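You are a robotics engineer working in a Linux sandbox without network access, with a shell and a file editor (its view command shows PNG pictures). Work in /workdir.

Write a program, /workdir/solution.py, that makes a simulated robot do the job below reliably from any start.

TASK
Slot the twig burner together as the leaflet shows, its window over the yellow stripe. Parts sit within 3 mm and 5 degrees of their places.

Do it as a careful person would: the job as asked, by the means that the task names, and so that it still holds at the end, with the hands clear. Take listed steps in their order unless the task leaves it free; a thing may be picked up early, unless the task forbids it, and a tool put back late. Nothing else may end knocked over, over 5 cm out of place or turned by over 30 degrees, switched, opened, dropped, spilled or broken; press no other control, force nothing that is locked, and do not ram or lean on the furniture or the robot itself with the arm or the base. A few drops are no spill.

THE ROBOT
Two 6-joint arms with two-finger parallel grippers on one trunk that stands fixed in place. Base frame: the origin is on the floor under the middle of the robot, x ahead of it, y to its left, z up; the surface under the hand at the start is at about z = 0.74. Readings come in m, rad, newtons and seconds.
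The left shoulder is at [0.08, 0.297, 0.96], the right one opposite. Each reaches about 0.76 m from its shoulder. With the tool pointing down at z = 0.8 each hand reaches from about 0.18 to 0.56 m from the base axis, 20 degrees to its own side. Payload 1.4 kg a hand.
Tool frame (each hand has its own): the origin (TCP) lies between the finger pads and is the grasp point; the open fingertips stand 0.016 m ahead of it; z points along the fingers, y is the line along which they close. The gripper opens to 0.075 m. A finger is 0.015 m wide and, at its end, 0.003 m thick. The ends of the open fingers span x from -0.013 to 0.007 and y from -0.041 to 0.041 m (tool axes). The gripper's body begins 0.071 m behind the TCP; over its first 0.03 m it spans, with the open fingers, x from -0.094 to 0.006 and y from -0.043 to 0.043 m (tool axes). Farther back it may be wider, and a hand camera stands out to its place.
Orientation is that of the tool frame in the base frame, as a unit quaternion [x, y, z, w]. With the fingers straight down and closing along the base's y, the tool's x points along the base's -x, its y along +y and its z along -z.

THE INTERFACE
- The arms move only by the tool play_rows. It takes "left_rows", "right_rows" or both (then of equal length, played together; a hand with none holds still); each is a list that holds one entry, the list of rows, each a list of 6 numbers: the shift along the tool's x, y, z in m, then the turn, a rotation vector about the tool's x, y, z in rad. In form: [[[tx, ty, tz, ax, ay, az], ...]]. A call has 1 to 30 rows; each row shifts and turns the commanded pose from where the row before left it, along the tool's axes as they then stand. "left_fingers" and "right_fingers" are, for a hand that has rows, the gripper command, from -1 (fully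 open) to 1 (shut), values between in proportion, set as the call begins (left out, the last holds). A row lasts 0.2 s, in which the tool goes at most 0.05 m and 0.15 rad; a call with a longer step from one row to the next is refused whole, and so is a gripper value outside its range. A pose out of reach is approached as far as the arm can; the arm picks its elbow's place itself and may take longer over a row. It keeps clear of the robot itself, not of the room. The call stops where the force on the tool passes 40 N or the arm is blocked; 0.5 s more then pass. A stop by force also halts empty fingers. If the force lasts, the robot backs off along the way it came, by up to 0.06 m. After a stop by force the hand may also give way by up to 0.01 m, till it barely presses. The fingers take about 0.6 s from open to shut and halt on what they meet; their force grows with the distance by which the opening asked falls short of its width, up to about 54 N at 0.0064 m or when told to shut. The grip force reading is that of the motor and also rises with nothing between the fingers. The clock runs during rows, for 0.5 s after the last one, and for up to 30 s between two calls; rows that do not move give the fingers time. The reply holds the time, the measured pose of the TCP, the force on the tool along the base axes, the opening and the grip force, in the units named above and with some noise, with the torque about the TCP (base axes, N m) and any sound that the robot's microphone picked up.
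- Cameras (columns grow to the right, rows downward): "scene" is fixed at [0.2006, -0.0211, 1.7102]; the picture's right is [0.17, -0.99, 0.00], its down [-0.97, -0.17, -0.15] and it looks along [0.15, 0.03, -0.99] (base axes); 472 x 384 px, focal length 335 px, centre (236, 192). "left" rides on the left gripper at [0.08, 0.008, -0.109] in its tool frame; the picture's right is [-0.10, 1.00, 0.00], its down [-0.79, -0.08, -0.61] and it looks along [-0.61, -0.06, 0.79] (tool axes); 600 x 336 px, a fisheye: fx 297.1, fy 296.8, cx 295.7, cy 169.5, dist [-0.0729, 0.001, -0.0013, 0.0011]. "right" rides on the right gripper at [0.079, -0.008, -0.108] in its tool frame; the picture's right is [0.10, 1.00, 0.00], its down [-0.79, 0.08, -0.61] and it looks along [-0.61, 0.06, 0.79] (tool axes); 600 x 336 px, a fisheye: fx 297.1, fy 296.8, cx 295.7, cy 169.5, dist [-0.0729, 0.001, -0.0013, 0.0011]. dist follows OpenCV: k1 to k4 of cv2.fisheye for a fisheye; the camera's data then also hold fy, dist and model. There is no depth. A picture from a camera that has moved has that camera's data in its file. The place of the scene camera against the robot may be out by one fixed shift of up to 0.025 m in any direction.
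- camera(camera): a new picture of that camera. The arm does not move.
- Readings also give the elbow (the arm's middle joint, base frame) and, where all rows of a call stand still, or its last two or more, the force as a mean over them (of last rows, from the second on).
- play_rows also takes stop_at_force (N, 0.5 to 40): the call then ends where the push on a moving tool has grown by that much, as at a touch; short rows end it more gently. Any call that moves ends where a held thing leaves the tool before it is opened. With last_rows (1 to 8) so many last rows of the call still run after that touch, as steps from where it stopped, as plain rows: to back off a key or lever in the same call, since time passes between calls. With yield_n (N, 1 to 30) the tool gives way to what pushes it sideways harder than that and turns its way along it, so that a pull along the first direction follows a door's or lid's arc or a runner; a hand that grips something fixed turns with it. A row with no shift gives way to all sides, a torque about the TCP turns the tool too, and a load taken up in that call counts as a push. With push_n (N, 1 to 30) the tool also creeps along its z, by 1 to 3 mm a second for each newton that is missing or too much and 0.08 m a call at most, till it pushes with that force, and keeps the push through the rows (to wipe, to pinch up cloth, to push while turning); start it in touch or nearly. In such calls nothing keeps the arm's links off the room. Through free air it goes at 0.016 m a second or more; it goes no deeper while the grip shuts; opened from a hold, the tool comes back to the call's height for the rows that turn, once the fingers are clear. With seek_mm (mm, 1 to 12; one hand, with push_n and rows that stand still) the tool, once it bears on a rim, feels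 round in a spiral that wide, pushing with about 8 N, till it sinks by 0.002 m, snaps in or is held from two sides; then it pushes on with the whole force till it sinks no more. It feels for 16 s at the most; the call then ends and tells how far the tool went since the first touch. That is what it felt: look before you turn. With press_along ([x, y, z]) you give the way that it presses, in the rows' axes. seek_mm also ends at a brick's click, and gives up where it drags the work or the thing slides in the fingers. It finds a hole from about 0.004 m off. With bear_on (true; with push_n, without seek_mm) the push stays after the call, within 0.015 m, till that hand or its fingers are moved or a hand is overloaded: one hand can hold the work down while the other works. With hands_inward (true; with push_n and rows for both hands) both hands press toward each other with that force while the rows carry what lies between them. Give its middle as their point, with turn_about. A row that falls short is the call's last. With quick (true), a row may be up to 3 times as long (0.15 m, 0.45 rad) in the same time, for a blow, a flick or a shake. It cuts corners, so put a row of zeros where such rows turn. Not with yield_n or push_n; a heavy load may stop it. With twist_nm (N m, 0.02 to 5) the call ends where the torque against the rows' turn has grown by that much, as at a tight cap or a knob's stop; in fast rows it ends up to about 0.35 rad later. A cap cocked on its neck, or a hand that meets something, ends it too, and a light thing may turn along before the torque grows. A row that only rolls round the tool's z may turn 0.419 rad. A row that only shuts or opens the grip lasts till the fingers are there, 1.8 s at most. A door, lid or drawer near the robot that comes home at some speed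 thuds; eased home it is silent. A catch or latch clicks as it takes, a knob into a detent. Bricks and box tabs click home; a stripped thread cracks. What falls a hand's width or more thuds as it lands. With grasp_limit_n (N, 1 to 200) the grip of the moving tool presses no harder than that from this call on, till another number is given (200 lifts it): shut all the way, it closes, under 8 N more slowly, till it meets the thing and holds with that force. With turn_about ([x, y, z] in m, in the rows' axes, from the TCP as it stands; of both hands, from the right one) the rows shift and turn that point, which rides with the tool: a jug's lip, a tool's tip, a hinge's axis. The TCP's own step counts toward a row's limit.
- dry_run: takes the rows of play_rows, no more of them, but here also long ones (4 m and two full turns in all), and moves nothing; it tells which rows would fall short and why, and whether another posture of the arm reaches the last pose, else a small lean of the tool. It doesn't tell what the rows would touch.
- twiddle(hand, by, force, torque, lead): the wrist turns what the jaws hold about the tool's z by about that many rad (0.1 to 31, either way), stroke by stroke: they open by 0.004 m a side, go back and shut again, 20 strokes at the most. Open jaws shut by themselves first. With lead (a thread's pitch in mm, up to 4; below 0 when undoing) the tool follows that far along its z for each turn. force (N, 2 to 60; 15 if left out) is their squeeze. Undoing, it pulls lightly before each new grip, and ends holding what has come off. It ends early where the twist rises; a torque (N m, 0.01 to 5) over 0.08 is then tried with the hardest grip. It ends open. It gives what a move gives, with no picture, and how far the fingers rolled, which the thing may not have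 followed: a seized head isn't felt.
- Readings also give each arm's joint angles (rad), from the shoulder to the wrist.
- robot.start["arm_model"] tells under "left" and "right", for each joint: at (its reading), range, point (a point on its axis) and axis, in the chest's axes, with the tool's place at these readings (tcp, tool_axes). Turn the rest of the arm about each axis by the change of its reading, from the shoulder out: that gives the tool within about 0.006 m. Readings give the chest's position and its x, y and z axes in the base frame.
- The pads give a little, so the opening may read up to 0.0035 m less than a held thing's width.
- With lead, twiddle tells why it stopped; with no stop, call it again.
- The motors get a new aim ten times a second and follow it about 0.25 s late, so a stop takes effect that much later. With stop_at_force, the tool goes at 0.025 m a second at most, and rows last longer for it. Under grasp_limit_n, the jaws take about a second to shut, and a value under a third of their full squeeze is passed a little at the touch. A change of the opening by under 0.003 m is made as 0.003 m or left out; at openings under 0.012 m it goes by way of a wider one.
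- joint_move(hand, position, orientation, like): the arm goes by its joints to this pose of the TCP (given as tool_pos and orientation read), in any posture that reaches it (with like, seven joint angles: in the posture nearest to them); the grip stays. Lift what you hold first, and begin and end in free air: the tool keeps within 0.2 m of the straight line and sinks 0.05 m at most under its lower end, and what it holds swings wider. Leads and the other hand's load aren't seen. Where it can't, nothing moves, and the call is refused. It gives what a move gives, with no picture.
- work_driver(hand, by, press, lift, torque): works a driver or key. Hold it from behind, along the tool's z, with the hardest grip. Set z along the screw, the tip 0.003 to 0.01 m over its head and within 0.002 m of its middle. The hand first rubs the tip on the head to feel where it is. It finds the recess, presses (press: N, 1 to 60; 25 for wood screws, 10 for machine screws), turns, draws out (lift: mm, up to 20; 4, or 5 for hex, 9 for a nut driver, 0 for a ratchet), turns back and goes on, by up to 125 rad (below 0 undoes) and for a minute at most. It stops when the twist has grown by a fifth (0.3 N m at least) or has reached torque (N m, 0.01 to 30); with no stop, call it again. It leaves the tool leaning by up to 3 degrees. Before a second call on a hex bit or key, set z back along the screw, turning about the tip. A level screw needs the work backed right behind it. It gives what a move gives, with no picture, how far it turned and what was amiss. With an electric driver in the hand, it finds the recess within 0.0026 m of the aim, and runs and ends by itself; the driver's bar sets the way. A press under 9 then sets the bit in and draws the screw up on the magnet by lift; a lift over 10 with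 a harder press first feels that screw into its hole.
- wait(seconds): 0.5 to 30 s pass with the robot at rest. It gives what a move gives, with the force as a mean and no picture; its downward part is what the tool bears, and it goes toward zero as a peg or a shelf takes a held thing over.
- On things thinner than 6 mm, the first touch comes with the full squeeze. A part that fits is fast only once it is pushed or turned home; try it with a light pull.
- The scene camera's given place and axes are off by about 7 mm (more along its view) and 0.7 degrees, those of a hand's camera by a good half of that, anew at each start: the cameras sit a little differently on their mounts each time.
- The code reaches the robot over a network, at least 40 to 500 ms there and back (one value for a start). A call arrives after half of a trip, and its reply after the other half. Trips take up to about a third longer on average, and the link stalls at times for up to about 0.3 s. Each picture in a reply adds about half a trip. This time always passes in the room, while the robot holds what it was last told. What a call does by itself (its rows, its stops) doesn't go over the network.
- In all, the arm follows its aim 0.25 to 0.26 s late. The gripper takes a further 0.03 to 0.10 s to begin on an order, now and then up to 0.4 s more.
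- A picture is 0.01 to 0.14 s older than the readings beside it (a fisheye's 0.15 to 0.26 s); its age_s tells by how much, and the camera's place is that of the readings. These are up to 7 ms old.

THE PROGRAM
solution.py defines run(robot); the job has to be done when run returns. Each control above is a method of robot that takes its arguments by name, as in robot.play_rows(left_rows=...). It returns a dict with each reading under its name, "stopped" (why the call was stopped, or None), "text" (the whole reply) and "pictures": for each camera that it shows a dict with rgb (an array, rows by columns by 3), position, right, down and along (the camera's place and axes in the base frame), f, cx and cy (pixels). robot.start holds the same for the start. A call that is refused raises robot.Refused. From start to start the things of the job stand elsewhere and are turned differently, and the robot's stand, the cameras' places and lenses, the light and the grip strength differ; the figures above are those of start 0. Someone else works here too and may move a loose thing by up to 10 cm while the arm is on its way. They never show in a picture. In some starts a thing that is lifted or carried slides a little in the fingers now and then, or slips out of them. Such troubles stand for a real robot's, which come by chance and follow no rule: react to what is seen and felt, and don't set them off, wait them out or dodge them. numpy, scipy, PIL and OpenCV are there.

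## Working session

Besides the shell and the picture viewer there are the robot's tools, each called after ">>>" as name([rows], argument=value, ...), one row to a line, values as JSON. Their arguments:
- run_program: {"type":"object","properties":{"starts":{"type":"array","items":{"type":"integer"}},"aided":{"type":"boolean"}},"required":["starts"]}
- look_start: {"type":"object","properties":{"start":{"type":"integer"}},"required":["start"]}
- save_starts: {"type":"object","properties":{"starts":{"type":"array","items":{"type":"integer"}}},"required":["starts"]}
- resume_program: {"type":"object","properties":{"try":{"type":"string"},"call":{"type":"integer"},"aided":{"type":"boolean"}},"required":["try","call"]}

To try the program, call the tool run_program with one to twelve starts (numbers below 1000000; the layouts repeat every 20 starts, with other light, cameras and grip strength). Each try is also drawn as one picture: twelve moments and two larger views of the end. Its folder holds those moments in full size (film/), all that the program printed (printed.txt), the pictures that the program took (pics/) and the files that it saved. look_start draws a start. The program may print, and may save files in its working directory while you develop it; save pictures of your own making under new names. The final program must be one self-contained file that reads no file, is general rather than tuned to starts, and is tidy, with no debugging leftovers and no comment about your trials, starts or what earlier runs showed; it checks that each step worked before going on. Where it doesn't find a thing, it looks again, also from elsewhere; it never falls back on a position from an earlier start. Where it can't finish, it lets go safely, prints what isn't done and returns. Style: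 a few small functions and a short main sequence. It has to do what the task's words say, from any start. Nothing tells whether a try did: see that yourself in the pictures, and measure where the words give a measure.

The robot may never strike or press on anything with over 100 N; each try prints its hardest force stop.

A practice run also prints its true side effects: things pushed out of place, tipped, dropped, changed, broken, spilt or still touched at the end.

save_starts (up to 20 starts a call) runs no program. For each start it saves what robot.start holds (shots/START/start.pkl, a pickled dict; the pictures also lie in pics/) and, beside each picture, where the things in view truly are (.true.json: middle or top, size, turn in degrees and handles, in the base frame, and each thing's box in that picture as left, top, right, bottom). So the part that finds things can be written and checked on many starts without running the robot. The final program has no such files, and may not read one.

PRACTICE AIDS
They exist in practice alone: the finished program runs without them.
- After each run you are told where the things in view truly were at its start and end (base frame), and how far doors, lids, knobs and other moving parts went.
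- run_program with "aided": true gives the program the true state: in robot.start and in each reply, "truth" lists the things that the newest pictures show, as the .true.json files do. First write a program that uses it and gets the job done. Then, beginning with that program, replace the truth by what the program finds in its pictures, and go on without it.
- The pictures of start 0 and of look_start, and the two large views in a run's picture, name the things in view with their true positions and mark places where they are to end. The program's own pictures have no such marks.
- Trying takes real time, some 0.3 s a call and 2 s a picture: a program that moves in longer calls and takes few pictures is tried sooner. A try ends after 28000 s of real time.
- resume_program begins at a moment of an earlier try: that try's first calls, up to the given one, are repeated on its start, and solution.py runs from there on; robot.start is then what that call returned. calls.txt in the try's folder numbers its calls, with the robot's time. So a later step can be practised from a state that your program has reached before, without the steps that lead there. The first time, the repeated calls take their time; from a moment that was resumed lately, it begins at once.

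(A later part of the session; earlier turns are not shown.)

```bash
cd /workdir && ./lg 021 125 | grep -v 'gripped\|lifted\|mark release'
```

```text
| fingers ok n106 q0.77 d7.6/0.2 | fingers ok n112 q0.75 d7.9/0.3 
== mark pick fire grate call 13
== mark fit fire grate call 29
 [-3. -3. -3.5 5. 4. ] [-3.5 -4.1 -2.4]
 [-3. -3. -3.9 5. 4. 0. 6. ] [-3.5 0.2 -4.3]
 [-3 0 -9 5 4 0 2] [-3.2 0.1 -6.4]
 [0. 0. -17.] [-0.9 -0.7 -7.7]
 > tried off [-0.4 1.1 0.3] [-0.4 0.4 -0.1] F [-1.5 -1.5 3.7] w 0.0515 lag [-5. -4.3 3.3] tcp in part [-0.5 -0.1 26. ] call 4
 > left off [-0.6 1.1 -0.2] [-0. 0.1 -0.2] F [-0.2 -1.3 -0.3] w 0.0636 lag [-1. -0.7 -4.3] tcp in part [2.3 3.1 63. ] call 44
== mark pick left liner call 45
== mark fit left liner call 68
 [-3. -3. -3.5 5. 4. ] [-4.3 -2.6 -0.8]
 [-3. -3. -3.9 5. 4. 0. 6. ] [-4.6 -2.8 -1.5]
 [-3. -3. -4.3 5. 4. 0. 12. ] [-3.4 -1. -1.6]
 [-3. -3. -4.7 5. 4. 0. 18. ] [-3. 1.7 -5.2]
 [-3 0 -9 5 4 0 2] [-4.9 0.1 -5.2]
 [0. 0. -17.] [-0.3 0.8 -7.8]
 > tried off [1. -0.1 0. ] [0.5 0.3 -0.2] F [0.3 -0.2 1.2] w 0.0126 lag [-2.8 -1.3 -0.6] tcp in part [-1.1 -0.2 107. ] call 8
 > left off [0.3 -0.1 -0.3] [0.1 0.3 -0.2] F [-0.6 -0.5 0.2] w 0.0246 lag [-0.5 -0.7 -4.5] tcp in part [0.7 -0.8 147.8] call 
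== mark pick right liner call 86
== mark fit right liner call 108
 [-3. -3. -3.5 5. 4. ] [-5.2 -4.8 -1.4]
 [-3. -3. -3.9 5. 4. 0. 6. ] [-5.8 -4. -1.5]
 [-3. -3. -4.3 5. 4. 0. 12. ] [-5.9 -2.4 -1.9]
 [-3. -3. -4.7 5. 4. 0. 18. ] [-5.6 1.7 -2. ]
 [-3. -3. -5.1 5. 4. 0. 24. ] [-5.6 2.2 -2.3]
 [-3. -3. -5.5 5. 4. 0. 30. ] [-6.1 2.7 -2.3]
 [-3 0 -9 5 4 0 2] [-4.5 -0.9 -6.4]
 [0. 0. -17.] [-1.2 -0.3 -9. ]
 > tried off [0.7 -0.1 -0.7] [-0.7 -0.3 -0.4] F [0.5 -0.8 3.4] w 0.0126 lag [-5.4 -3. 3. ] tcp in part [1.7 -0.1 109.4] call 
 > left off [0.1 -0. -0.2] [-0.1 0.1 -0.2] F [-0.2 -0.1 -0.5] w 0.0246 lag [-0.3 0.3 -3.9] tcp in part [4.5 4.7 146.5] call 1
== mark pick right side plate call 128
 File "solution.py", line 1105, in run
 File "solution.py", line 1024, in run
 File "solution.py", line 984, in fit
 File "solution.py", line 803, in go
<run_path>.Trouble: no free way for the left hand
```

```bash
cd /workdir && ls && wc -l src/*.py && cat src/00_head.py src/10_shape.py src/15_parts.py
```

```text
build.py
cal.pkl
dev.py
devtail.py
exp1.py
exp2.py
exp3.py
exp4.py
exp5.py
exp_motion.py
footfits.pkl
fs.py
geo0.py
lg
lib0.py
pics
plot.py
rect.py
res.py
runs
shots
show.py
solution.py
src
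start0
t1.py
t10.py
t11.py
t12.py
t13.py
t14.py
t15.py
t16.py
t17.py
t2.py
t3.py
t4.py
t5.py
t6.py
t7.py
t8.py
t9.py
view
zoom.py
   70 src/00_head.py
   71 src/10_shape.py
   58 src/15_parts.py
  112 src/20_picture.py
   87 src/30_belief.py
   56 src/35_part.py
  191 src/40_arm.py
   78 src/50_bench.py
  129 src/60_plan.py
  172 src/70_job.py
 1024 total
import cv2
import numpy as np
from scipy.linalg import block_diag
from scipy.ndimage import gaussian_filter1d
from scipy.sparse.csgraph import dijkstra
from scipy.spatial.transform import Rotation

MM, DEG = 1e-3, np.pi / 180
X, Y, Z = np.eye(3)
TABLE = 0.74
DOWN = np.diag([-1., 1, -1, 1])


class Trouble(Exception):
    """A step that could not be done."""


# ---------------------------------------------------------------- poses

def pose(shift=(0, 0, 0), turn=(0, 0, 0)):
    """A 4 x 4 pose from a shift and a rotation vector or matrix."""
    turn = np.asarray(turn, float)
    result = np.eye(4)
    result[:3, :3] = turn if turn.ndim == 2 else cv2.Rodrigues(turn)[0]
    result[:3, 3] = shift
    return result


def inverse(a):
    return np.linalg.inv(a)


def carry(a, points):
    """Points that are given in the frame `a`, in the frame that `a` is given in."""
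    return points @ a[:3, :3].T + a[:3, 3]


def raised(a, height):
    return pose(height * Z) @ a


def pointing(point, yaw, pitch):
    """A tool pose with the fingers down, pitched forward and then turned about the vertical (degrees)."""
    return pose(point, yaw * DEG * Z) @ pose(turn=-pitch * DEG * Y) @ DOWN


def step_of(a):
    """The shift and the rotation vector of a pose, as six numbers."""
    return np.r_[a[:3, 3], Rotation.from_matrix(a[:3, :3]).as_rotvec()]


def stepped(a, step):
    return a @ pose(step[:3], step[3:])


def adjoint(a):
    """Takes a small step in the frame `a` to the same motion in the frame that `a` is given in."""
    turn = a[:3, :3]
    return np.block([[turn, np.cross(a[:3, 3], turn.T).T], [np.zeros((3, 3)), turn]])


def between(a, b, count):
    """So many even steps on the straight way from one pose to another."""
    step = step_of(inverse(a) @ b)
    return [stepped(a, step * (k + 1) / count) for k in range(count)]


def unit(v):
    return v / (np.linalg.norm(v, axis=-1, keepdims=True) + 1e-12)


# ---------------------------------------------------------------- shapes (mm)

def rectangle(u0, u1, v0, v1):
    return [(u0, v0), (u1, v0), (u1, v1), (u0, v1)]


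def mirrored(half):
    """A symmetric outline from its right half, given from the bottom up."""
    return list(half) + [(-u, v) for u, v in half[::-1]]


def prism(outline, low, high, axes='xyz', holes=()):
    """The faces of an outline with holes that is drawn out along the last of the axes."""
    basis = np.array([np.eye(3)['xyz'.index(a)] for a in axes])
    loops = [np.array(outline, float)] + [np.array(hole[::-1], float) for hole in holes]
    below, above = ([np.c_[loop, np.full(len(loop), w)] @ basis for loop in loops] for w in (low, high))
    faces = [above, [loop[::-1] for loop in below]]
    for a, b in zip(below, above):
        faces += [[np.array([a[i - 1], a[i], b[i], b[i - 1]])] for i in range(len(a))]
    return faces if np.linalg.det(basis) > 0 else [[loop[::-1] for loop in face] for face in faces]


def block(x0, x1, y0, y1, z0, z1):
    return prism(rectangle(x0, x1, y0, y1), z0, z1)


class Shape:
    """Flat faces, which hide what lies behind them, and short pieces of their edges, which are looked for."""

    def __init__(self, faces, plain=(), piece=7):
        loops = [(i, loop * MM) for i, face in enumerate(list(faces) + list(plain)) for loop in face]
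        self.a = np.vstack([loop for _, loop in loops])
        self.b = np.vstack([np.roll(loop, -1, 0) for _, loop in loops])
        self.face = np.concatenate([np.full(len(loop), i) for i, loop in loops])
        self.first = np.flatnonzero(np.diff(self.face, prepend=-1))
        self.normal = unit(np.add.reduceat(np.cross(self.a, self.b), self.first))
        self.middle, self.half = (self.a.max(0) + self.a.min(0)) / 2, np.ptp(self.a, axis=0) / 2
        self.radius = np.linalg.norm(self.a - self.middle, axis=1).max()
        gap = np.abs(self.a[:, None] - self.b).sum(2) + np.abs(self.b[:, None] - self.a).sum(2)
        self.beside = np.where(gap.min(1) < 1e-7, self.face[gap.argmin(1)], -1)
        length = np.linalg.norm(self.b - self.a, axis=1) / MM
        flat = (np.sum(self.normal[self.face] * self.normal[self.beside], 1) > 0.97) & (self.beside >= 0)
        wanted = (self.face < len(faces)) & (self.face > self.beside) & (length > 1.5) & ~flat
        count = np.where(wanted, np.ceil(length / piece), 0).astype(int)
        self.edge = np.repeat(np.arange(len(count)), count)
        self.share = np.concatenate([(np.arange(n) + 0.5) / max(n, 1) for n in count])
        along = (self.b - self.a)[self.edge]
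        self.point = self.a[self.edge] + along * self.share[:, None]
        self.reach = along / count[self.edge, None] / 2

    def hides(self, eye, points):
        """Which of the points lie behind this shape, seen from the eye (all in its own frame)."""
        hidden = np.zeros(len(points), bool)
        rays = points - eye
        near = np.linalg.norm(np.cross(unit(rays), self.middle - eye), axis=1) < self.radius
        height = np.sum((eye - self.a[self.first]) * self.normal, 1)
        front = height > 0
        if not near.any() or not front.any():
            return hidden
        rays, use = rays[near], front[self.face]
        depth = -height[front] / np.minimum(rays @ self.normal[front].T, -1e-12)
        ahead = depth < 1 - 0.4 * MM / np.linalg.norm(rays, axis=1, keepdims=True)
        a, b = self.a[use] - eye, self.b[use] - eye
        across = np.cross(rays, (0.31, 0.52, 0.79))
        above_a, above_b = across @ a.T > 0, across @ b.T > 0
        crossing = (above_a != above_b) & ((rays @ np.cross(a, b).T > 0) == above_a)
        starts = np.flatnonzero(np.diff(self.face[use], prepend=-1))
        hidden[near] = (np.logical_xor.reduceat(crossing, starts, axis=1) & ahead).any(1)
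        return hidden

def sheet(half, holes=()):
    return Shape(prism(mirrored(half), -1.5, 1.5, 'xzy', holes), piece=6)


def foot_shape():
    holes = [rectangle(-41.6, 41.6, *y) for y in ((-43.2, -29.2), (-26.5, 26.5), (29.2, 43.2))]
    holes += [rectangle(-25.7, 25.7, y - 2, y + 2) for y in (-48.05, 48.05)]
    stripe = [np.c_[rectangle(-70.85, -60.85, -30, 30), np.full(4, 12.05)]]
    return Shape(prism(rectangle(-75, 75, -75, 75), 0, 12, holes=holes) + [stripe], block(-44, 44, -52, 52, 0, 4))


def grate_shape():
    gaps = [rectangle(x - 3.5, x + 3.5, -22.3, 22.3) for x in (np.arange(6) - 2.5) * 12.7]
    top = prism(rectangle(-41, 41, -26, 26), 18, 24, holes=gaps)
    rails = prism(mirrored([(22.3, 18), (22.3, 0), (26, 0), (26, 24)]), -41, 41, 'yzx')
    return Shape(top[:2] + top[6:] + [face for face in rails if face[0][:, 2].min() < 18], piece=6)


def flue_shape():
    holes = [rectangle(-31, 31, -24.7, 24.7)] + [rectangle(-19, 19, y - 2.5, y + 2.5) for y in (-48, 48)]
    faces = prism(rectangle(-58, 58, -58, 58), 0, 3, holes=holes)
    for half, (low, high), axes in ((33.9, (24.7, 27.7), 'xzy'), (24.7, (31, 33.9), 'yzx')):
        wall = mirrored([(half, 3), (half, 20), (4, 20), (2, 16), (2, 12)])
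        faces += prism(wall, low, high, axes) + prism(wall, -high, -low, axes)
    return Shape(faces, piece=6)


def comb_shape(length, width, height, slots, gap):
    outline = [(-width / 2, 0), (width / 2, 0), (width / 2, height)]
    for y in sorted(slots, reverse=True):
        outline += [(y + gap / 2, height), (y + gap / 2, 6), (y - gap / 2, 6), (y - gap / 2, height)]
    return Shape(prism(outline + [(-width / 2, height)], -length / 2, length / 2, 'yzx'))


def hand_shape(opening):
    """The two fingers, whose edges are looked for, and the rest of the hand, which only hides things."""
    def ring(side, z, near, far):
        inner = opening / 2 + 0.2 - 0.052 * z
        return np.array([(7.35, inner, z), (7.35, opening / 2 + near, z), (0.922 * z - 17.2, opening / 2 + far, z),
                         (0.922 * z - 17.2, inner, z)]) * (1, side, 1)

    fingers, rest = [], block(-94, 8, -50, 50, -101, -66) + block(-78, -10, -34, 34, -270, -101)
    for side in (1, -1):
        rings = [ring(side, 13.9, 2.95, 2), ring(side, -12.6, 7.5, 3.5), ring(side, -50, 22.8, 8)]
        loops = [rings[0]] + [np.array([a[i], a[i - 1], b[i - 1], b[i]]) for a, b in zip(rings, rings[1:]) for i in range(4)]
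        fingers += [[loop[::side]] for loop in loops]
        rest += block(-90, 8, *sorted((side * (opening / 2 + 2), side * (opening / 2 + 24))), -66, -50)
    return Shape(fingers, rest + block(-20, 12, -65, 65, -80, -64) + block(68, 94, -20, 20, -135, -114), piece=4)


SIDE_PLATE = [(23, 0), (25, 3.5), (25, 7), (62, 7), (62, 117), (52, 117), (49.9, 111.5), (49.9, 62), (46.1, 62),
              (46.1, 111.5), (44, 117), (18, 117), (18, 120.4), (16.5, 124)]
END_PLATE = [(44.1, 0), (46.1, 6), (46.1, 55.7), (49.9, 55.7), (49.9, 6), (51.9, 0), (62, 0), (62, 110)]
WINDOW = mirrored([(22, 20), (22, 51.6), (11.3, 62.3)])
LOWER_BAR = [(28, 0), (30, 5), (44, 5), (56, 16), (56, 33), (3.9, 33), (2, 28), (2, 17)]
UPPER_BAR = [(2, 17.5), (2, 5), (3.9, 0), (22, 0), (24, 5), (44, 5), (56, 16), (56, 33)]
```

```bash
cd /workdir && cat src/20_picture.py src/30_belief.py src/35_part.py
```

```text
# ---------------------------------------------------------------- pictures

class Picture:
    """A picture with its lens."""

    def __init__(self, data):
        self.data = data
        axes = Rotation.from_matrix(np.array([data['right'], data['down'], data['along']]).T).as_matrix()
        self.given = pose(data['position'], axes)
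        self.rgb = np.asarray(data['rgb'], np.float32)
        self.height, self.width = self.rgb.shape[:2]
        red, green, blue = np.moveaxis(255 * (self.rgb / 255) ** 2.2, 2, 0)
        tint = cv2.GaussianBlur(np.dstack([red - blue, red + blue - 2 * green]), (0, 0), 0.7)
        self.tones = np.dstack([(red + green + blue) / 3, tint[..., 0] * 0.7, tint[..., 1] * 0.3])

    def project(self, points):
        """Pixels of points that are given in the camera's frame."""
        d, flat = self.data, points[..., :2]
        if 'dist' not in d:
            return flat / np.maximum(points[..., 2:], 1e-3) * d['f'] + (d['cx'], d['cy'])
        radius = np.linalg.norm(flat, axis=-1, keepdims=True) + 1e-12
        angle = np.arctan2(radius, points[..., 2:])
        bent = angle * np.polyval(np.r_[d['dist'][::-1], 1], np.minimum(angle, 1.5) ** 2)
        return flat / radius * bent * (d['f'], d['fy']) + (d['cx'], d['cy'])

    def shows(self, pixels, border=3):
        u, v = pixels[..., 0], pixels[..., 1]
        inside = (u > border) & (v > border) & (u < self.width - 1 - border) & (v < self.height - 1 - border)
        if 'dist' in self.data:
            inside &= np.hypot(u - self.data['cx'], v - self.data['cy']) < 296 - border
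        return inside

    def read(self, image, pixels):
        flat = pixels.reshape(len(pixels), -1, 2).astype(np.float32)
        values = cv2.remap(image, flat, None, cv2.INTER_LINEAR, borderMode=cv2.BORDER_REPLICATE)
        return values.reshape(pixels.shape[:-1] + image.shape[2:])


class Edges:
    """The edge pieces of a shape that a picture should show, and the steps of tone found across each."""

    def __init__(self, picture, shape, place, others):
        """`place` is the shape's pose in the camera's frame; `others` lists shapes with such poses."""
        eye = inverse(place)[:3, 3]
        sight = unit(eye - shape.point)
        faces = np.c_[shape.face[shape.edge], shape.beside[shape.edge]]
        facing = np.where(faces >= 0, np.sum(shape.normal[faces] * sight[:, None], 2), -1)
        points = carry(place, shape.point)
        pixel = picture.project(points)
        along = picture.project(carry(place, shape.point + shape.reach)) - pixel
        keep = np.flatnonzero((facing.max(1) > 0.02) & picture.shows(pixel) & (np.linalg.norm(along, axis=1) > 1))
        for other, other_place in others:
            back = inverse(other_place)
            keep = keep[~other.hides(back[:3, 3], carry(back, points[keep]))]
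        self.picture, self.index, self.pixel, self.along = picture, keep, pixel[keep], along[keep]
        self.across = unit(self.along) @ np.array([[0, 1], [-1, 0]])
        moved = [picture.project(points[keep] + 1e-5 * axis) for axis in place[:3, :3].T]
        slope = np.stack([np.sum((m - self.pixel) * self.across, 1) / 1e-5 for m in moved], 1)
        self.slope = np.c_[slope, np.cross(shape.point[keep], slope)]

    def search(self, span, most=6):
        """Finds the strongest steps within `span` pixels of each piece."""
        offsets = np.arange(-np.ceil(span) - 3, np.ceil(span) + 3.1, 0.5)
        grid = (self.pixel[:, None, None] + offsets[:, None, None] * self.across[:, None, None]
                + np.linspace(-0.8, 0.8, 5)[:, None] * self.along[:, None, None])
        profile = self.picture.read(self.picture.tones, grid).mean(2)
        change = 2 * gaussian_filter1d(profile, 1.2, axis=1, order=1)
        size = np.linalg.norm(change, axis=2) * self.picture.shows(grid[:, :, 2], 1)
        level = 2.2 * gaussian_filter1d(profile[..., 0], 3, axis=1)[:, 1:-1] + 6
        before, here, after = size[:, :-2], size[:, 1:-1], size[:, 2:]
        peaks = np.where((here > before) & (here >= after) & (before > 0) & (after > 0), here / level, 0)
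        spot = offsets[1:-1] + 0.25 * (before - after) / np.minimum(before - 2 * here + after, -1e-9)
        order = np.argsort(-peaks, axis=1)[:, :most]
        self.size = np.take_along_axis(peaks, order, 1)
        self.offset = np.where(self.size > 0, np.take_along_axis(spot, order, 1), 1e3)
        self.worth = self.size ** 3 / (self.size ** 3 + 0.02 ** 3)
        self.worth *= np.sqrt(self.size / (self.size.max(1, keepdims=True) + 1e-9))

    def weights(self, steps, blur):
        miss = self.offset - (steps @ self.slope.T)[..., None]
        return miss, self.worth * np.exp(-0.5 * np.minimum((miss / blur) ** 2, 50))

    def match(self, spread, rng):
        """The step of the shape, drawn from the covariance `spread`, that best lays its edges on the picture's."""
        wide = np.sqrt(np.sum(self.slope @ spread * self.slope, 1))
        span = np.clip(3 * np.percentile(wide, 80), 3, 45)
        self.search(span, int(4 + span / 4))
        root = np.linalg.cholesky(spread + 1e-14 * np.eye(6))
        prior = np.linalg.inv(root @ root.T)
        blur = np.clip(span / 10, 0.8, 2.5)
        line = np.arange(-span - 3, span + 3, 0.5)
        table = np.log1p(4 * np.sum(self.worth[:, None] * np.exp(-0.5 * ((self.offset[:, None] - line[:, None]) / blur) ** 2), 2))
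        draws = rng.normal(size=(int(300 * span), 6))
        cell = np.clip((draws @ (self.slope @ root).T - line[0]) * 2 + 0.5, 0, len(line) - 1).astype(int)
        rough = table[np.arange(len(table)), cell].sum(1) / 4 - 0.5 * np.sum(draws ** 2, 1)
        steps = np.vstack([np.zeros(6), draws[np.argsort(-rough)[:30]] @ root.T])
        for blur in np.r_[np.geomspace(blur, 0.6, 7), 0.6, 0.6]:
            miss, near = self.weights(steps, blur)
            share = near / (near.sum(2, keepdims=True) + 0.15)
            firm = np.einsum('hn,ni,nj->hij', share.sum(2), self.slope, self.slope, optimize=True) / (2 * blur) ** 2
            pull = np.sum(share * miss, 2) @ self.slope / (2 * blur) ** 2 - steps @ prior
            steps = steps + np.linalg.solve(firm + prior, pull[..., None])[..., 0]
        miss, near = self.weights(steps, 0.6)
        score = np.log1p(4 * near.sum(2)).sum(1) / 4 - 0.5 * np.sum(steps @ prior * steps, 1)
        best = score.argmax()
        self.step, self.firm = steps[best], firm[best]
        self.share = near[best] / (near[best].sum(1, keepdims=True) + 0.15)
        self.quality = self.share.sum(1).mean()
        apart = np.sqrt(np.mean(((steps - self.step) @ self.slope.T) ** 2, 1)) > 1
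        self.lead = score[best] - score[apart].max(initial=-np.inf)



# ---------------------------------------------------------------- what is known, and how well

def doubt(shift, turn):
    """Six standard deviations from one or three in mm and one or three in degrees."""
    return np.r_[np.broadcast_to(shift, 3) * MM, np.broadcast_to(turn, 3) * DEG]


class Belief:
    """A Kalman filter over the errors of the arms and of the bodies' poses."""

    def __init__(self):
        self.cover = np.zeros((0, 0))
        self.members = []

    def enrol(self, member, doubts):
        first = len(self.cover)
        self.cover = block_diag(self.cover, np.diag(np.square(doubts)))
        self.members.append(member)
        return np.arange(first, len(self.cover))

    def slopes(self, cells=(), values=None):
        """How six numbers change with each of the errors."""
        result = np.zeros((6, len(self.cover)))
        result[:, list(cells)] = np.eye(6, len(cells)) if values is None else values
        return result

    def spread(self, slopes):
        return slopes @ self.cover @ slopes.T

    def rewrite(self, cells, slopes, fresh):
        """Makes the errors in these cells a linear function of all errors, plus a fresh covariance."""
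        self.cover[cells] = slopes @ self.cover
        self.cover[:, cells] = self.cover @ slopes.T
        self.cover[np.ix_(cells, cells)] += fresh

    def learn(self, expect, seen, firm):
        """Takes in a pose seen with the information `firm`; `expect` gives the believed pose and its slopes."""
        total = np.zeros(len(self.cover))
        for _ in range(3):
            place, slopes = expect()
            gain = self.cover @ slopes.T @ np.linalg.solve(np.eye(6) + firm @ self.spread(slopes), firm)
            change = gain @ (slopes @ total - step_of(inverse(seen) @ place)) - total
            total += change
            for member in self.members:
                member.correct(change[member.cells])
        self.cover -= gain @ slopes @ self.cover
        self.cover = (self.cover + self.cover.T) / 2


class Body:
    """A rigid thing on the table or in a hand. Its frame lies under its middle, x along its length."""

    def __init__(self, belief, name, shape):
        self.belief, self.name, self.shape = belief, name, shape
        self.holder, self.place = None, None
        self.cells = belief.enrol(self, np.zeros(6))

    def correct(self, step):
        if self.place is not None:
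            self.place = stepped(self.place, step)

    @property
    def pose(self):
        return self.holder.tool @ self.place if self.holder else self.place

    def slopes(self):
        own = self.belief.slopes(self.cells, adjoint(self.pose))
        return own + self.holder.slopes() if self.holder else own

    def put(self, place, doubts, on=None):
        """Believes it to be at this place in the base frame, or in the frame of the body that it stands on."""
        self.holder, self.place = None, place if on is None else on.pose @ place
        slopes = self.belief.slopes() if on is None else adjoint(inverse(self.place)) @ on.slopes()
        self.belief.rewrite(self.cells, slopes, np.diag(doubts ** 2))

    def loosen(self, doubts, about=(0, 0, 0)):
        """Allows for a shift, and for a turn about a point of its own frame."""
        lever = adjoint(pose(about)) * doubts
        self.belief.cover[np.ix_(self.cells, self.cells)] += lever @ lever.T

    def hand_to(self, holder):
        """From now on it moves with this arm, or with none."""
        now, slopes = self.pose, self.slopes() - (holder.slopes() if holder else 0)
        self.holder, self.place = holder, inverse(holder.tool) @ now if holder else now
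        self.belief.rewrite(self.cells, adjoint(inverse(now)) @ slopes, 0)


class Part(Body):
    """A part of the burner. Lengths are given in mm."""

    def __init__(self, belief, name, shape, seat, entry, hold, span, weight, corner=(0, 0), yaws=(0, 180)):
        """`seat` is x, y, z and yaw on the foot plate, `entry` the way from first contact down to it,
        `hold` how far the fingertips reach below its top and `span` its width between them."""
        super().__init__(belief, name, shape)
        self.seat = pose(np.array(seat[:3]) * MM, seat[3] * DEG * Z)
        self.entry, self.hold, self.span, self.weight, self.yaws = entry * MM, hold * MM, span * MM, weight, yaws
        self.corner = np.r_[corner, 0] * MM
        self.height = 2 * shape.half[2]
        self.comb, self.done = None, False

    def grip(self, yaw, pitch):
        """The tool's pose in the part's frame."""
        tips = 7.3 * MM * np.sin(pitch * DEG) + 14 * MM * np.cos(pitch * DEG)
        level = self.height - self.hold + tips
        return pose(turn=yaw * DEG * Z) @ pointing((-4 * MM * np.sin(pitch * DEG), 0, level), 0, pitch)

    def balls(self):
        radius = np.clip(self.shape.half.min() * 1.3, 10 * MM, 14 * MM)
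        inner = np.maximum(self.shape.half - radius * 0.6, 0)
        spots = np.stack(np.meshgrid(*[np.linspace(-h, h, int(h / 0.013) + 1 + (h > 0)) for h in inner]), -1).reshape(-1, 3)
        return np.c_[spots + self.shape.middle, np.full(len(spots), radius)]


def make_parts(belief):
    """The parts in the leaflet's order."""
    def make(*args, **more):
        return Part(belief, *args, **more)

    liner, side = Shape(block(-41, 41, -6.5, 6.5, 0, 114)), sheet(SIDE_PLATE)
    return [make('fire grate', grate_shape(), (0, 0, 4, 0), 8, 13, 52, 2, (41, 26)),
            make('left liner', liner, (0, 36.2, 4, 0), 8, 24, 13, 2, (41, 6.5)),
            make('right liner', liner, (0, -36.2, 4, 0), 8, 24, 13, 2, (41, 6.5)),
            make('right side plate', side, (0, -48, 5, 0), 7, 10, 3, 3.2, (23, 1.5)),
            make('left side plate', side, (0, 48, 5, 0), 7, 10, 3, 3.2, (23, 1.5)),
            make('plain plate', sheet(END_PLATE), (48, 0, 12, 90), 110, 20, 3, 3),
            make('window plate', sheet(END_PLATE, [WINDOW]), (-48, 0, 12, 90), 110, 20, 3, 3),
            make('flue top', flue_shape(), (0, 0, 122, 0), 7, 12, 55.4, 3, yaws=(0, 180, 90, 270)),
            make('lower pot bar', sheet(LOWER_BAR), (0, 0, 129, 0), 13, 14, 3, 0.7),
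            make('upper pot bar', sheet(UPPER_BAR), (0, 0, 129, 90), 33, 14, 3, 0.7)]


def make_combs(belief, parts):
    """The combs, each with the y of the slot in which a part stands."""
    combs = []
    for name, size, gap, slots in (('liner comb', (90, 100, 24), 14.5, {1: 26, 2: -26}),
                                   ('plate comb', (130, 135, 32), 4.5, {3: 54, 4: 18, 5: -18, 6: -54}),
                                   ('bar comb', (70, 75, 18), 4.5, {8: 20, 9: -20})):
        combs.append(Body(belief, name, comb_shape(*size, slots.values(), gap)))
        for index, y in slots.items():
            parts[index].comb, parts[index].slot = combs[-1], pose((0, y * MM, 6 * MM))
    return combs
```

```bash
cd /workdir && cat src/40_arm.py src/50_bench.py
```

```text
# ---------------------------------------------------------------- arms

JOINTS = [0, 1, 3, 4, 5, 6]
HAND_BALLS = np.array([(x, y, -80, 24) for x in (-75, -45, -12) for y in (-40, 0, 40)]
                      + [(-44, 0, -122, 38), (82, 0, -112, 22), (50, 0, -118, 12), (20, 0, -118, 12)]) * MM
FINGER_BALLS = np.array([(3, 1, 9, 7), (-1, 2, -4, 10), (-4, 5, -22, 13), (-24, 4, -24, 13),
                         (-8, 11, -46, 17), (-40, 9, -46, 17), (-70, 9, -56, 17)]) * MM


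class Chain:
    """The joints of an arm. Its methods take many postures or poses at a time."""

    def __init__(self, start, side):
        model = start['arm_model'][side]
        chest = pose(start['chest position'], np.array(start['chest axes']).T)
        self.at, self.limits = np.array(model['at'])[JOINTS], np.array(model['range'])[JOINTS]
        self.points = carry(chest, np.array(model['point'])[JOINTS])
        self.axes = unit(np.array(model['axis'])[JOINTS] @ chest[:3, :3].T)
        self.tool = chest @ pose(model['tcp'], Rotation.from_matrix(np.array(model['tool_axes']).T).as_matrix())
        self.crossed = np.cross(self.axes[:, None], -np.eye(3))

    def forward(self, angles):
        """The tool's pose, and a point on each joint's axis with its direction."""
        turn = (angles - self.at)[..., None, None]
        joints = np.zeros(angles.shape + (4, 4)) + np.eye(4)
        joints[..., :3, :3] += np.sin(turn) * self.crossed + (1 - np.cos(turn)) * (self.crossed @ self.crossed)
        joints[..., :3, 3] = self.points - np.einsum('...jab,jb->...ja', joints[..., :3, :3], self.points)
        for j in range(1, 6):
            joints[..., j, :, :] = joints[..., j - 1, :, :] @ joints[..., j, :, :]
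        points, axes = (np.einsum('...jab,jb->...ja', joints[..., :3, :3], v) for v in (self.points, self.axes))
        return joints[..., 5, :, :] @ self.tool, points + joints[..., :3, 3], axes

    def solve(self, goals, near=None):
        """The joint angles for these poses, and how far each posture stays from the ends of the arm's range."""
        goals = np.asarray(goals)
        if near is None:
            ahead = goals[..., :3, 3] - self.points[0]
            heading = np.arctan2(ahead[..., 1], ahead[..., 0])
            facing = np.arctan2(-goals[..., 0, 1], goals[..., 1, 1])
            roll = (heading - facing + np.pi) % (2 * np.pi) - np.pi
            near = np.stack([heading, roll], -1) @ np.eye(6)[[0, 5]] * self.axes[0, 2] + (0, 0.5, 1.5, 0.8, 1.57, 0)
        angles = np.zeros(goals.shape[:-2] + (6,)) + near
        for _ in range(20):
            tool, points, axes = self.forward(angles)
            turn = Rotation.from_matrix(goals[..., :3, :3] @ np.swapaxes(tool[..., :3, :3], -1, -2)).as_rotvec()
            miss = np.concatenate([goals[..., :3, 3] - tool[..., :3, 3], turn], -1)
            if np.abs(miss).max() < 1e-6:
                break
            rates = np.concatenate([np.cross(axes, tool[..., None, :3, 3] - points), axes], -1)
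            step = np.linalg.solve(rates @ np.swapaxes(rates, -1, -2) + 1e-5 * np.eye(6), rates @ miss[..., None])[..., 0]
            angles += step / np.maximum(1, np.abs(step).max(-1, keepdims=True) / 0.4)
        stretch = np.linalg.norm(points[..., 3, :] - points[..., 1, :], axis=-1)
        full = np.linalg.norm(np.diff(self.points[1:4], axis=0), axis=1).sum()
        hand = np.einsum('...ab,nb->...na', tool[..., :3, :], [(0.085, 0, -0.115, 1), (-0.08, 0, -0.08, 1), (0, 0, 0, 1)])
        upper = np.linspace(points[..., 1, :] - 0.04 * Z, points[..., 2, :], 6)
        folded = np.linalg.norm(upper[..., None, :] - hand, axis=-1).min((0, -1))
        room = np.minimum(angles - self.limits[:, 0], self.limits[:, 1] - angles).min(-1)
        room = np.minimum(room, 10 * np.minimum(full - stretch, folded - 0.09))
        return angles, np.where(np.abs(miss).max(-1) < 1e-4, room, -1)


class Arm:
    """An arm with its camera. `read` is the tool's pose as the motors tell it, `tool` as it is believed to be."""

    ERRORS = np.r_[np.full(6, 0.02),                    # joint offsets
                   0, 0.003, 0.004, 0.015, 0.02, 0.01,  # sag for each N m of weight
                   np.full(6, 0.001),                   # backlash
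                   np.full(6, 0.0012),                  # what changes with each move
                   doubt(3, 0.3),                       # the shoulder's place
                   doubt((3, 3, 5), 0.3)]               # the camera's place

    def __init__(self, robot, belief, side):
        self.robot, self.belief, self.side = robot, belief, side
        self.chain = Chain(robot.start, side)
        self.cells = belief.enrol(self, self.ERRORS)
        self.errors = np.zeros(len(self.cells))
        self.errors[12] = 0.002
        self.angles, self.lash, self.held = self.chain.at, np.zeros(6), None
        self.take(robot.start)
        self.aim = self.read
        self.mount = inverse(self.read) @ Picture(robot.start['pictures'][side]).given

    def correct(self, change):
        self.errors += change
        self.refresh()

    def bends(self, angles):
        """How the joints' true angles differ from these readings with each of the errors."""
        tool, points, axes = self.chain.forward(angles)
        centres = np.vstack([(points[1:3] + points[2:4]) / 2, points[4:], carry(tool, (-0.044, 0, -0.08)), tool[:3, 3]])
        weights = np.r_[15, 10, 5, 4, 7, self.held.weight if self.held else 0]
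        torque = [axes[j] @ np.cross(centres - points[j], -Z)[max(j - 1, 0):].T @ weights[max(j - 1, 0):] for j in range(6)]
        return np.hstack([np.eye(6), np.diag(torque), np.diag(self.lash), np.eye(6)])

    def refresh(self):
        shoulder = pose(self.chain.points[0])
        self.base = stepped(shoulder, self.errors[24:30]) @ inverse(shoulder)
        bent, points, axes = self.chain.forward(self.angles + self.bend @ self.errors[:24])
        self.tool = self.base @ bent @ inverse(self.chain.forward(self.angles)[0]) @ self.read
        self.rates = np.hstack([np.c_[np.cross(points, axes), axes].T @ self.bend, adjoint(shoulder)])

    def slopes(self):
        return self.belief.slopes(self.cells[:30], self.rates)

    def camera(self):
        """The camera's believed pose and its slopes."""
        place = stepped(self.tool @ self.mount, self.errors[30:])
        return place, self.slopes() + self.belief.slopes(self.cells[30:], adjoint(place))

    def take(self, reply):
        self.reply = reply
        self.opening = reply[self.side + '_width']
        self.shape = hand_shape(self.opening / MM)
        self.arrive(pose(reply[self.side + '_tool_pos'], Rotation.from_quat(reply[self.side + '_orientation']).as_matrix()))

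    def arrive(self, read):
        """Notes a new reading; the farther the joints went, the less of their last error holds."""
        angles = self.chain.solve(read, self.angles)[0]
        went, self.angles, self.read = angles - self.angles, angles, read
        self.lash = np.clip(self.lash - went / 0.0022, -1, 1)
        kept = np.exp(-np.abs(went) / 0.01 - np.abs(went).max() / 0.03)
        passing, offsets = self.cells[18:24], self.cells[:6]
        self.errors[18:24] *= kept
        self.belief.rewrite(passing, self.belief.slopes(passing, np.diag(kept)), np.diag((1 - kept ** 2) * self.ERRORS[18:24] ** 2))
        self.belief.cover[offsets, offsets] += np.abs(went) * 0.0015 ** 2
        self.bend = self.bends(angles)
        self.refresh()

    def posture(self, goal):
        """The readings of the joints at which the tool truly is at this pose."""
        angles = self.chain.solve(inverse(self.base) @ goal)[0]
        return angles - self.bends(angles) @ self.errors[:24]

    def play(self, aims, rest=1, opening=None, **options):
        """Plays one row to each of these poses and tells whether they all ran."""
        aims = [self.aim] + list(aims)
        rows = [step_of(inverse(a) @ b).tolist() for a, b in zip(aims, aims[1:])] + [[0.] * 6] * rest
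        if opening is not None:
            options[self.side + '_fingers'] = float(np.clip(1 - opening / 0.0375, -1, 1))
        for first in range(0, len(rows), 30):
            self.take(self.robot.play_rows(**{self.side + '_rows': [rows[first:first + 30]]}, **options))
            if self.reply['stopped'] or 'out of reach' in self.reply['text']:
                self.aim = self.read
                return False
        self.aim = aims[-1]
        return True

    def travel(self, postures, pace=0.035, **options):
        """Goes through these postures by the joints."""
        way = [self.chain.solve(self.aim, self.angles)[0]] + list(postures)
        aims = []
        for a, b in zip(way, way[1:]):
            tools = self.chain.forward(np.linspace(a, b, 9))[0]
            steps = np.array([step_of(step) for step in inverse(tools[:-1]) @ tools[1:]])
            need = max(np.linalg.norm(steps[:, :3], axis=1).max() / pace, np.linalg.norm(steps[:, 3:], axis=1).max() / 0.13)
            aims += list(self.chain.forward(np.linspace(a, b, int(8 * need) + 2)[1:])[0])
        return self.play(aims, **options)

    def nudged(self, goal):
        """The aim that moves the tool from where it is to this pose nearby."""
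        return self.aim @ inverse(self.tool) @ goal

    def glide(self, goal, pace=0.015, **options):
        """Goes straight toward this pose, by as much as it now lacks."""
        step = step_of(inverse(self.tool) @ goal)
        count = int(max(np.linalg.norm(step[:3]) / pace, np.linalg.norm(step[3:]) / 0.08)) + 1
        return self.play(between(self.aim, self.nudged(goal), count), **options)

    def settle(self, goal, within=1.2 * MM, tries=4):
        """Corrects what the soft joints leave over."""
        for _ in range(tries):
            miss = step_of(inverse(self.tool) @ goal)
            if np.linalg.norm(miss * (1, 1, 1, 0.08, 0.08, 0.08)) < within:
                break
            self.glide(goal)

    def grip(self, opening, **options):
        self.play([], rest=4, opening=opening, **options)

    def balls(self, angles, opening, load=None):
        """Balls (x, y, z, radius) round the arm and round a load, given in the tool's frame, in many postures."""
        tool, points, _ = self.chain.forward(angles + self.bend @ self.errors[:24])
        finger = FINGER_BALLS + (0, opening / 2, 0, 0)
        hand = np.vstack([finger, finger * (1, -1, 1, 1), HAND_BALLS] + ([] if load is None else [load]))
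        links = [points[..., j, :] * (1 - t) + points[..., j + 1, :] * t for j in (1, 2) for t in np.arange(1, 6) / 5]
        links = np.stack(links[2:] + [points[..., 4, :]], -2)
        centres = np.concatenate([links, hand[:, :3] @ np.swapaxes(tool[..., :3, :3], -1, -2) + tool[..., None, :3, 3]], -2)
        radii = np.r_[np.full(links.shape[-2], 0.046), hand[:, 3]]
        return np.concatenate([carry(self.base, centres), np.broadcast_to(radii[:, None], centres.shape[:-1] + (1,))], -1)


# ---------------------------------------------------------------- looking

SIGHT_FLOOR = np.diag(doubt(0.08, 0.04) ** 2)


class Bench:
    """The robot and the things before it."""

    def __init__(self, robot):
        self.robot, self.belief, self.rng = robot, Belief(), np.random.default_rng(1)
        self.arms = [Arm(robot, self.belief, side) for side in ('left', 'right')]
        self.foot = Body(self.belief, 'foot plate', foot_shape())
        self.parts = make_parts(self.belief)
        self.combs = make_combs(self.belief, self.parts)
        self.lenses = {arm: Picture(robot.start['pictures'][arm.side]) for arm in self.arms}

    @property
    def bodies(self):
        return [body for body in [self.foot] + self.combs + self.parts if body.place is not None]

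    def other(self, arm):
        return self.arms[1 - self.arms.index(arm)]

    def covers(self, camera, but=None):
        """The shapes that may hide something, with their poses in the camera's frame."""
        back = inverse(camera)
        return ([(body.shape, back @ body.pose) for body in self.bodies if body is not but]
                + [(arm.shape, back @ arm.tool) for arm in self.arms if arm is not but])

    def snap(self, arm):
        picture = Picture(self.robot.camera(camera=arm.side)['pictures'][arm.side])
        arm.arrive(picture.given @ inverse(arm.mount))
        return picture

    def sight(self, picture, arm, body):
        """Matches a body, or the arm's own fingers, to a picture and learns from it.
        Tells whether it was there, or None if too little of it can be seen."""
        def expect():
            camera, slopes = arm.camera()
            place = arm.tool if body is arm else body.pose
            return inverse(camera) @ place, adjoint(inverse(place)) @ (body.slopes() - slopes)

        place, slopes = expect()
        spread = self.belief.spread(slopes) + 4 * SIGHT_FLOOR
        covers = self.covers(arm.camera()[0], body)
        for turn in range(4):
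            edges = Edges(picture, body.shape, place, covers + [(body.shape, place)])
            if len(edges.index) < 12:
                return None
            edges.match(spread, self.rng)
            place = stepped(place, edges.step)
            spread = inverse(edges.firm / 60 + inverse(spread))
            if np.abs(edges.slope @ edges.step).max() < 1.5:
                break
        self.last = edges
        if edges.quality < 0.5:
            return False
        self.belief.learn(expect, place, np.linalg.solve(np.eye(6) + edges.firm @ SIGHT_FLOOR, edges.firm))
        return True

    def look(self, arm, *bodies):
        """Takes a picture and sights the foot plate and these bodies; tells for each whether it was there."""
        picture = self.snap(arm)
        return {body: self.sight(picture, arm, body) for body in dict.fromkeys((self.foot,) + bodies)}

    def blur(self, arm, tool, bodies, focus):
        """How unsure the bodies' poses round a point would stay after a picture from this pose of the tool."""
        camera = tool @ inverse(arm.tool) @ arm.camera()[0]
        covers = self.covers(camera, arm) + [(arm.shape, inverse(camera) @ tool)]
        total = 0
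        for body in bodies:
            slope = Edges(self.lenses[arm], body.shape, inverse(camera) @ body.pose, covers).slope
            lever = adjoint(pose(-carry(inverse(body.pose), focus)))
            left = lever @ inverse(slope.T @ slope / 2 + np.diag(doubt(3, 3) ** -2)) @ lever.T
            total += np.diag(left) @ (1, 1, 0.5, 0.002, 0.002, 0.003)
        return np.sqrt(total)
```

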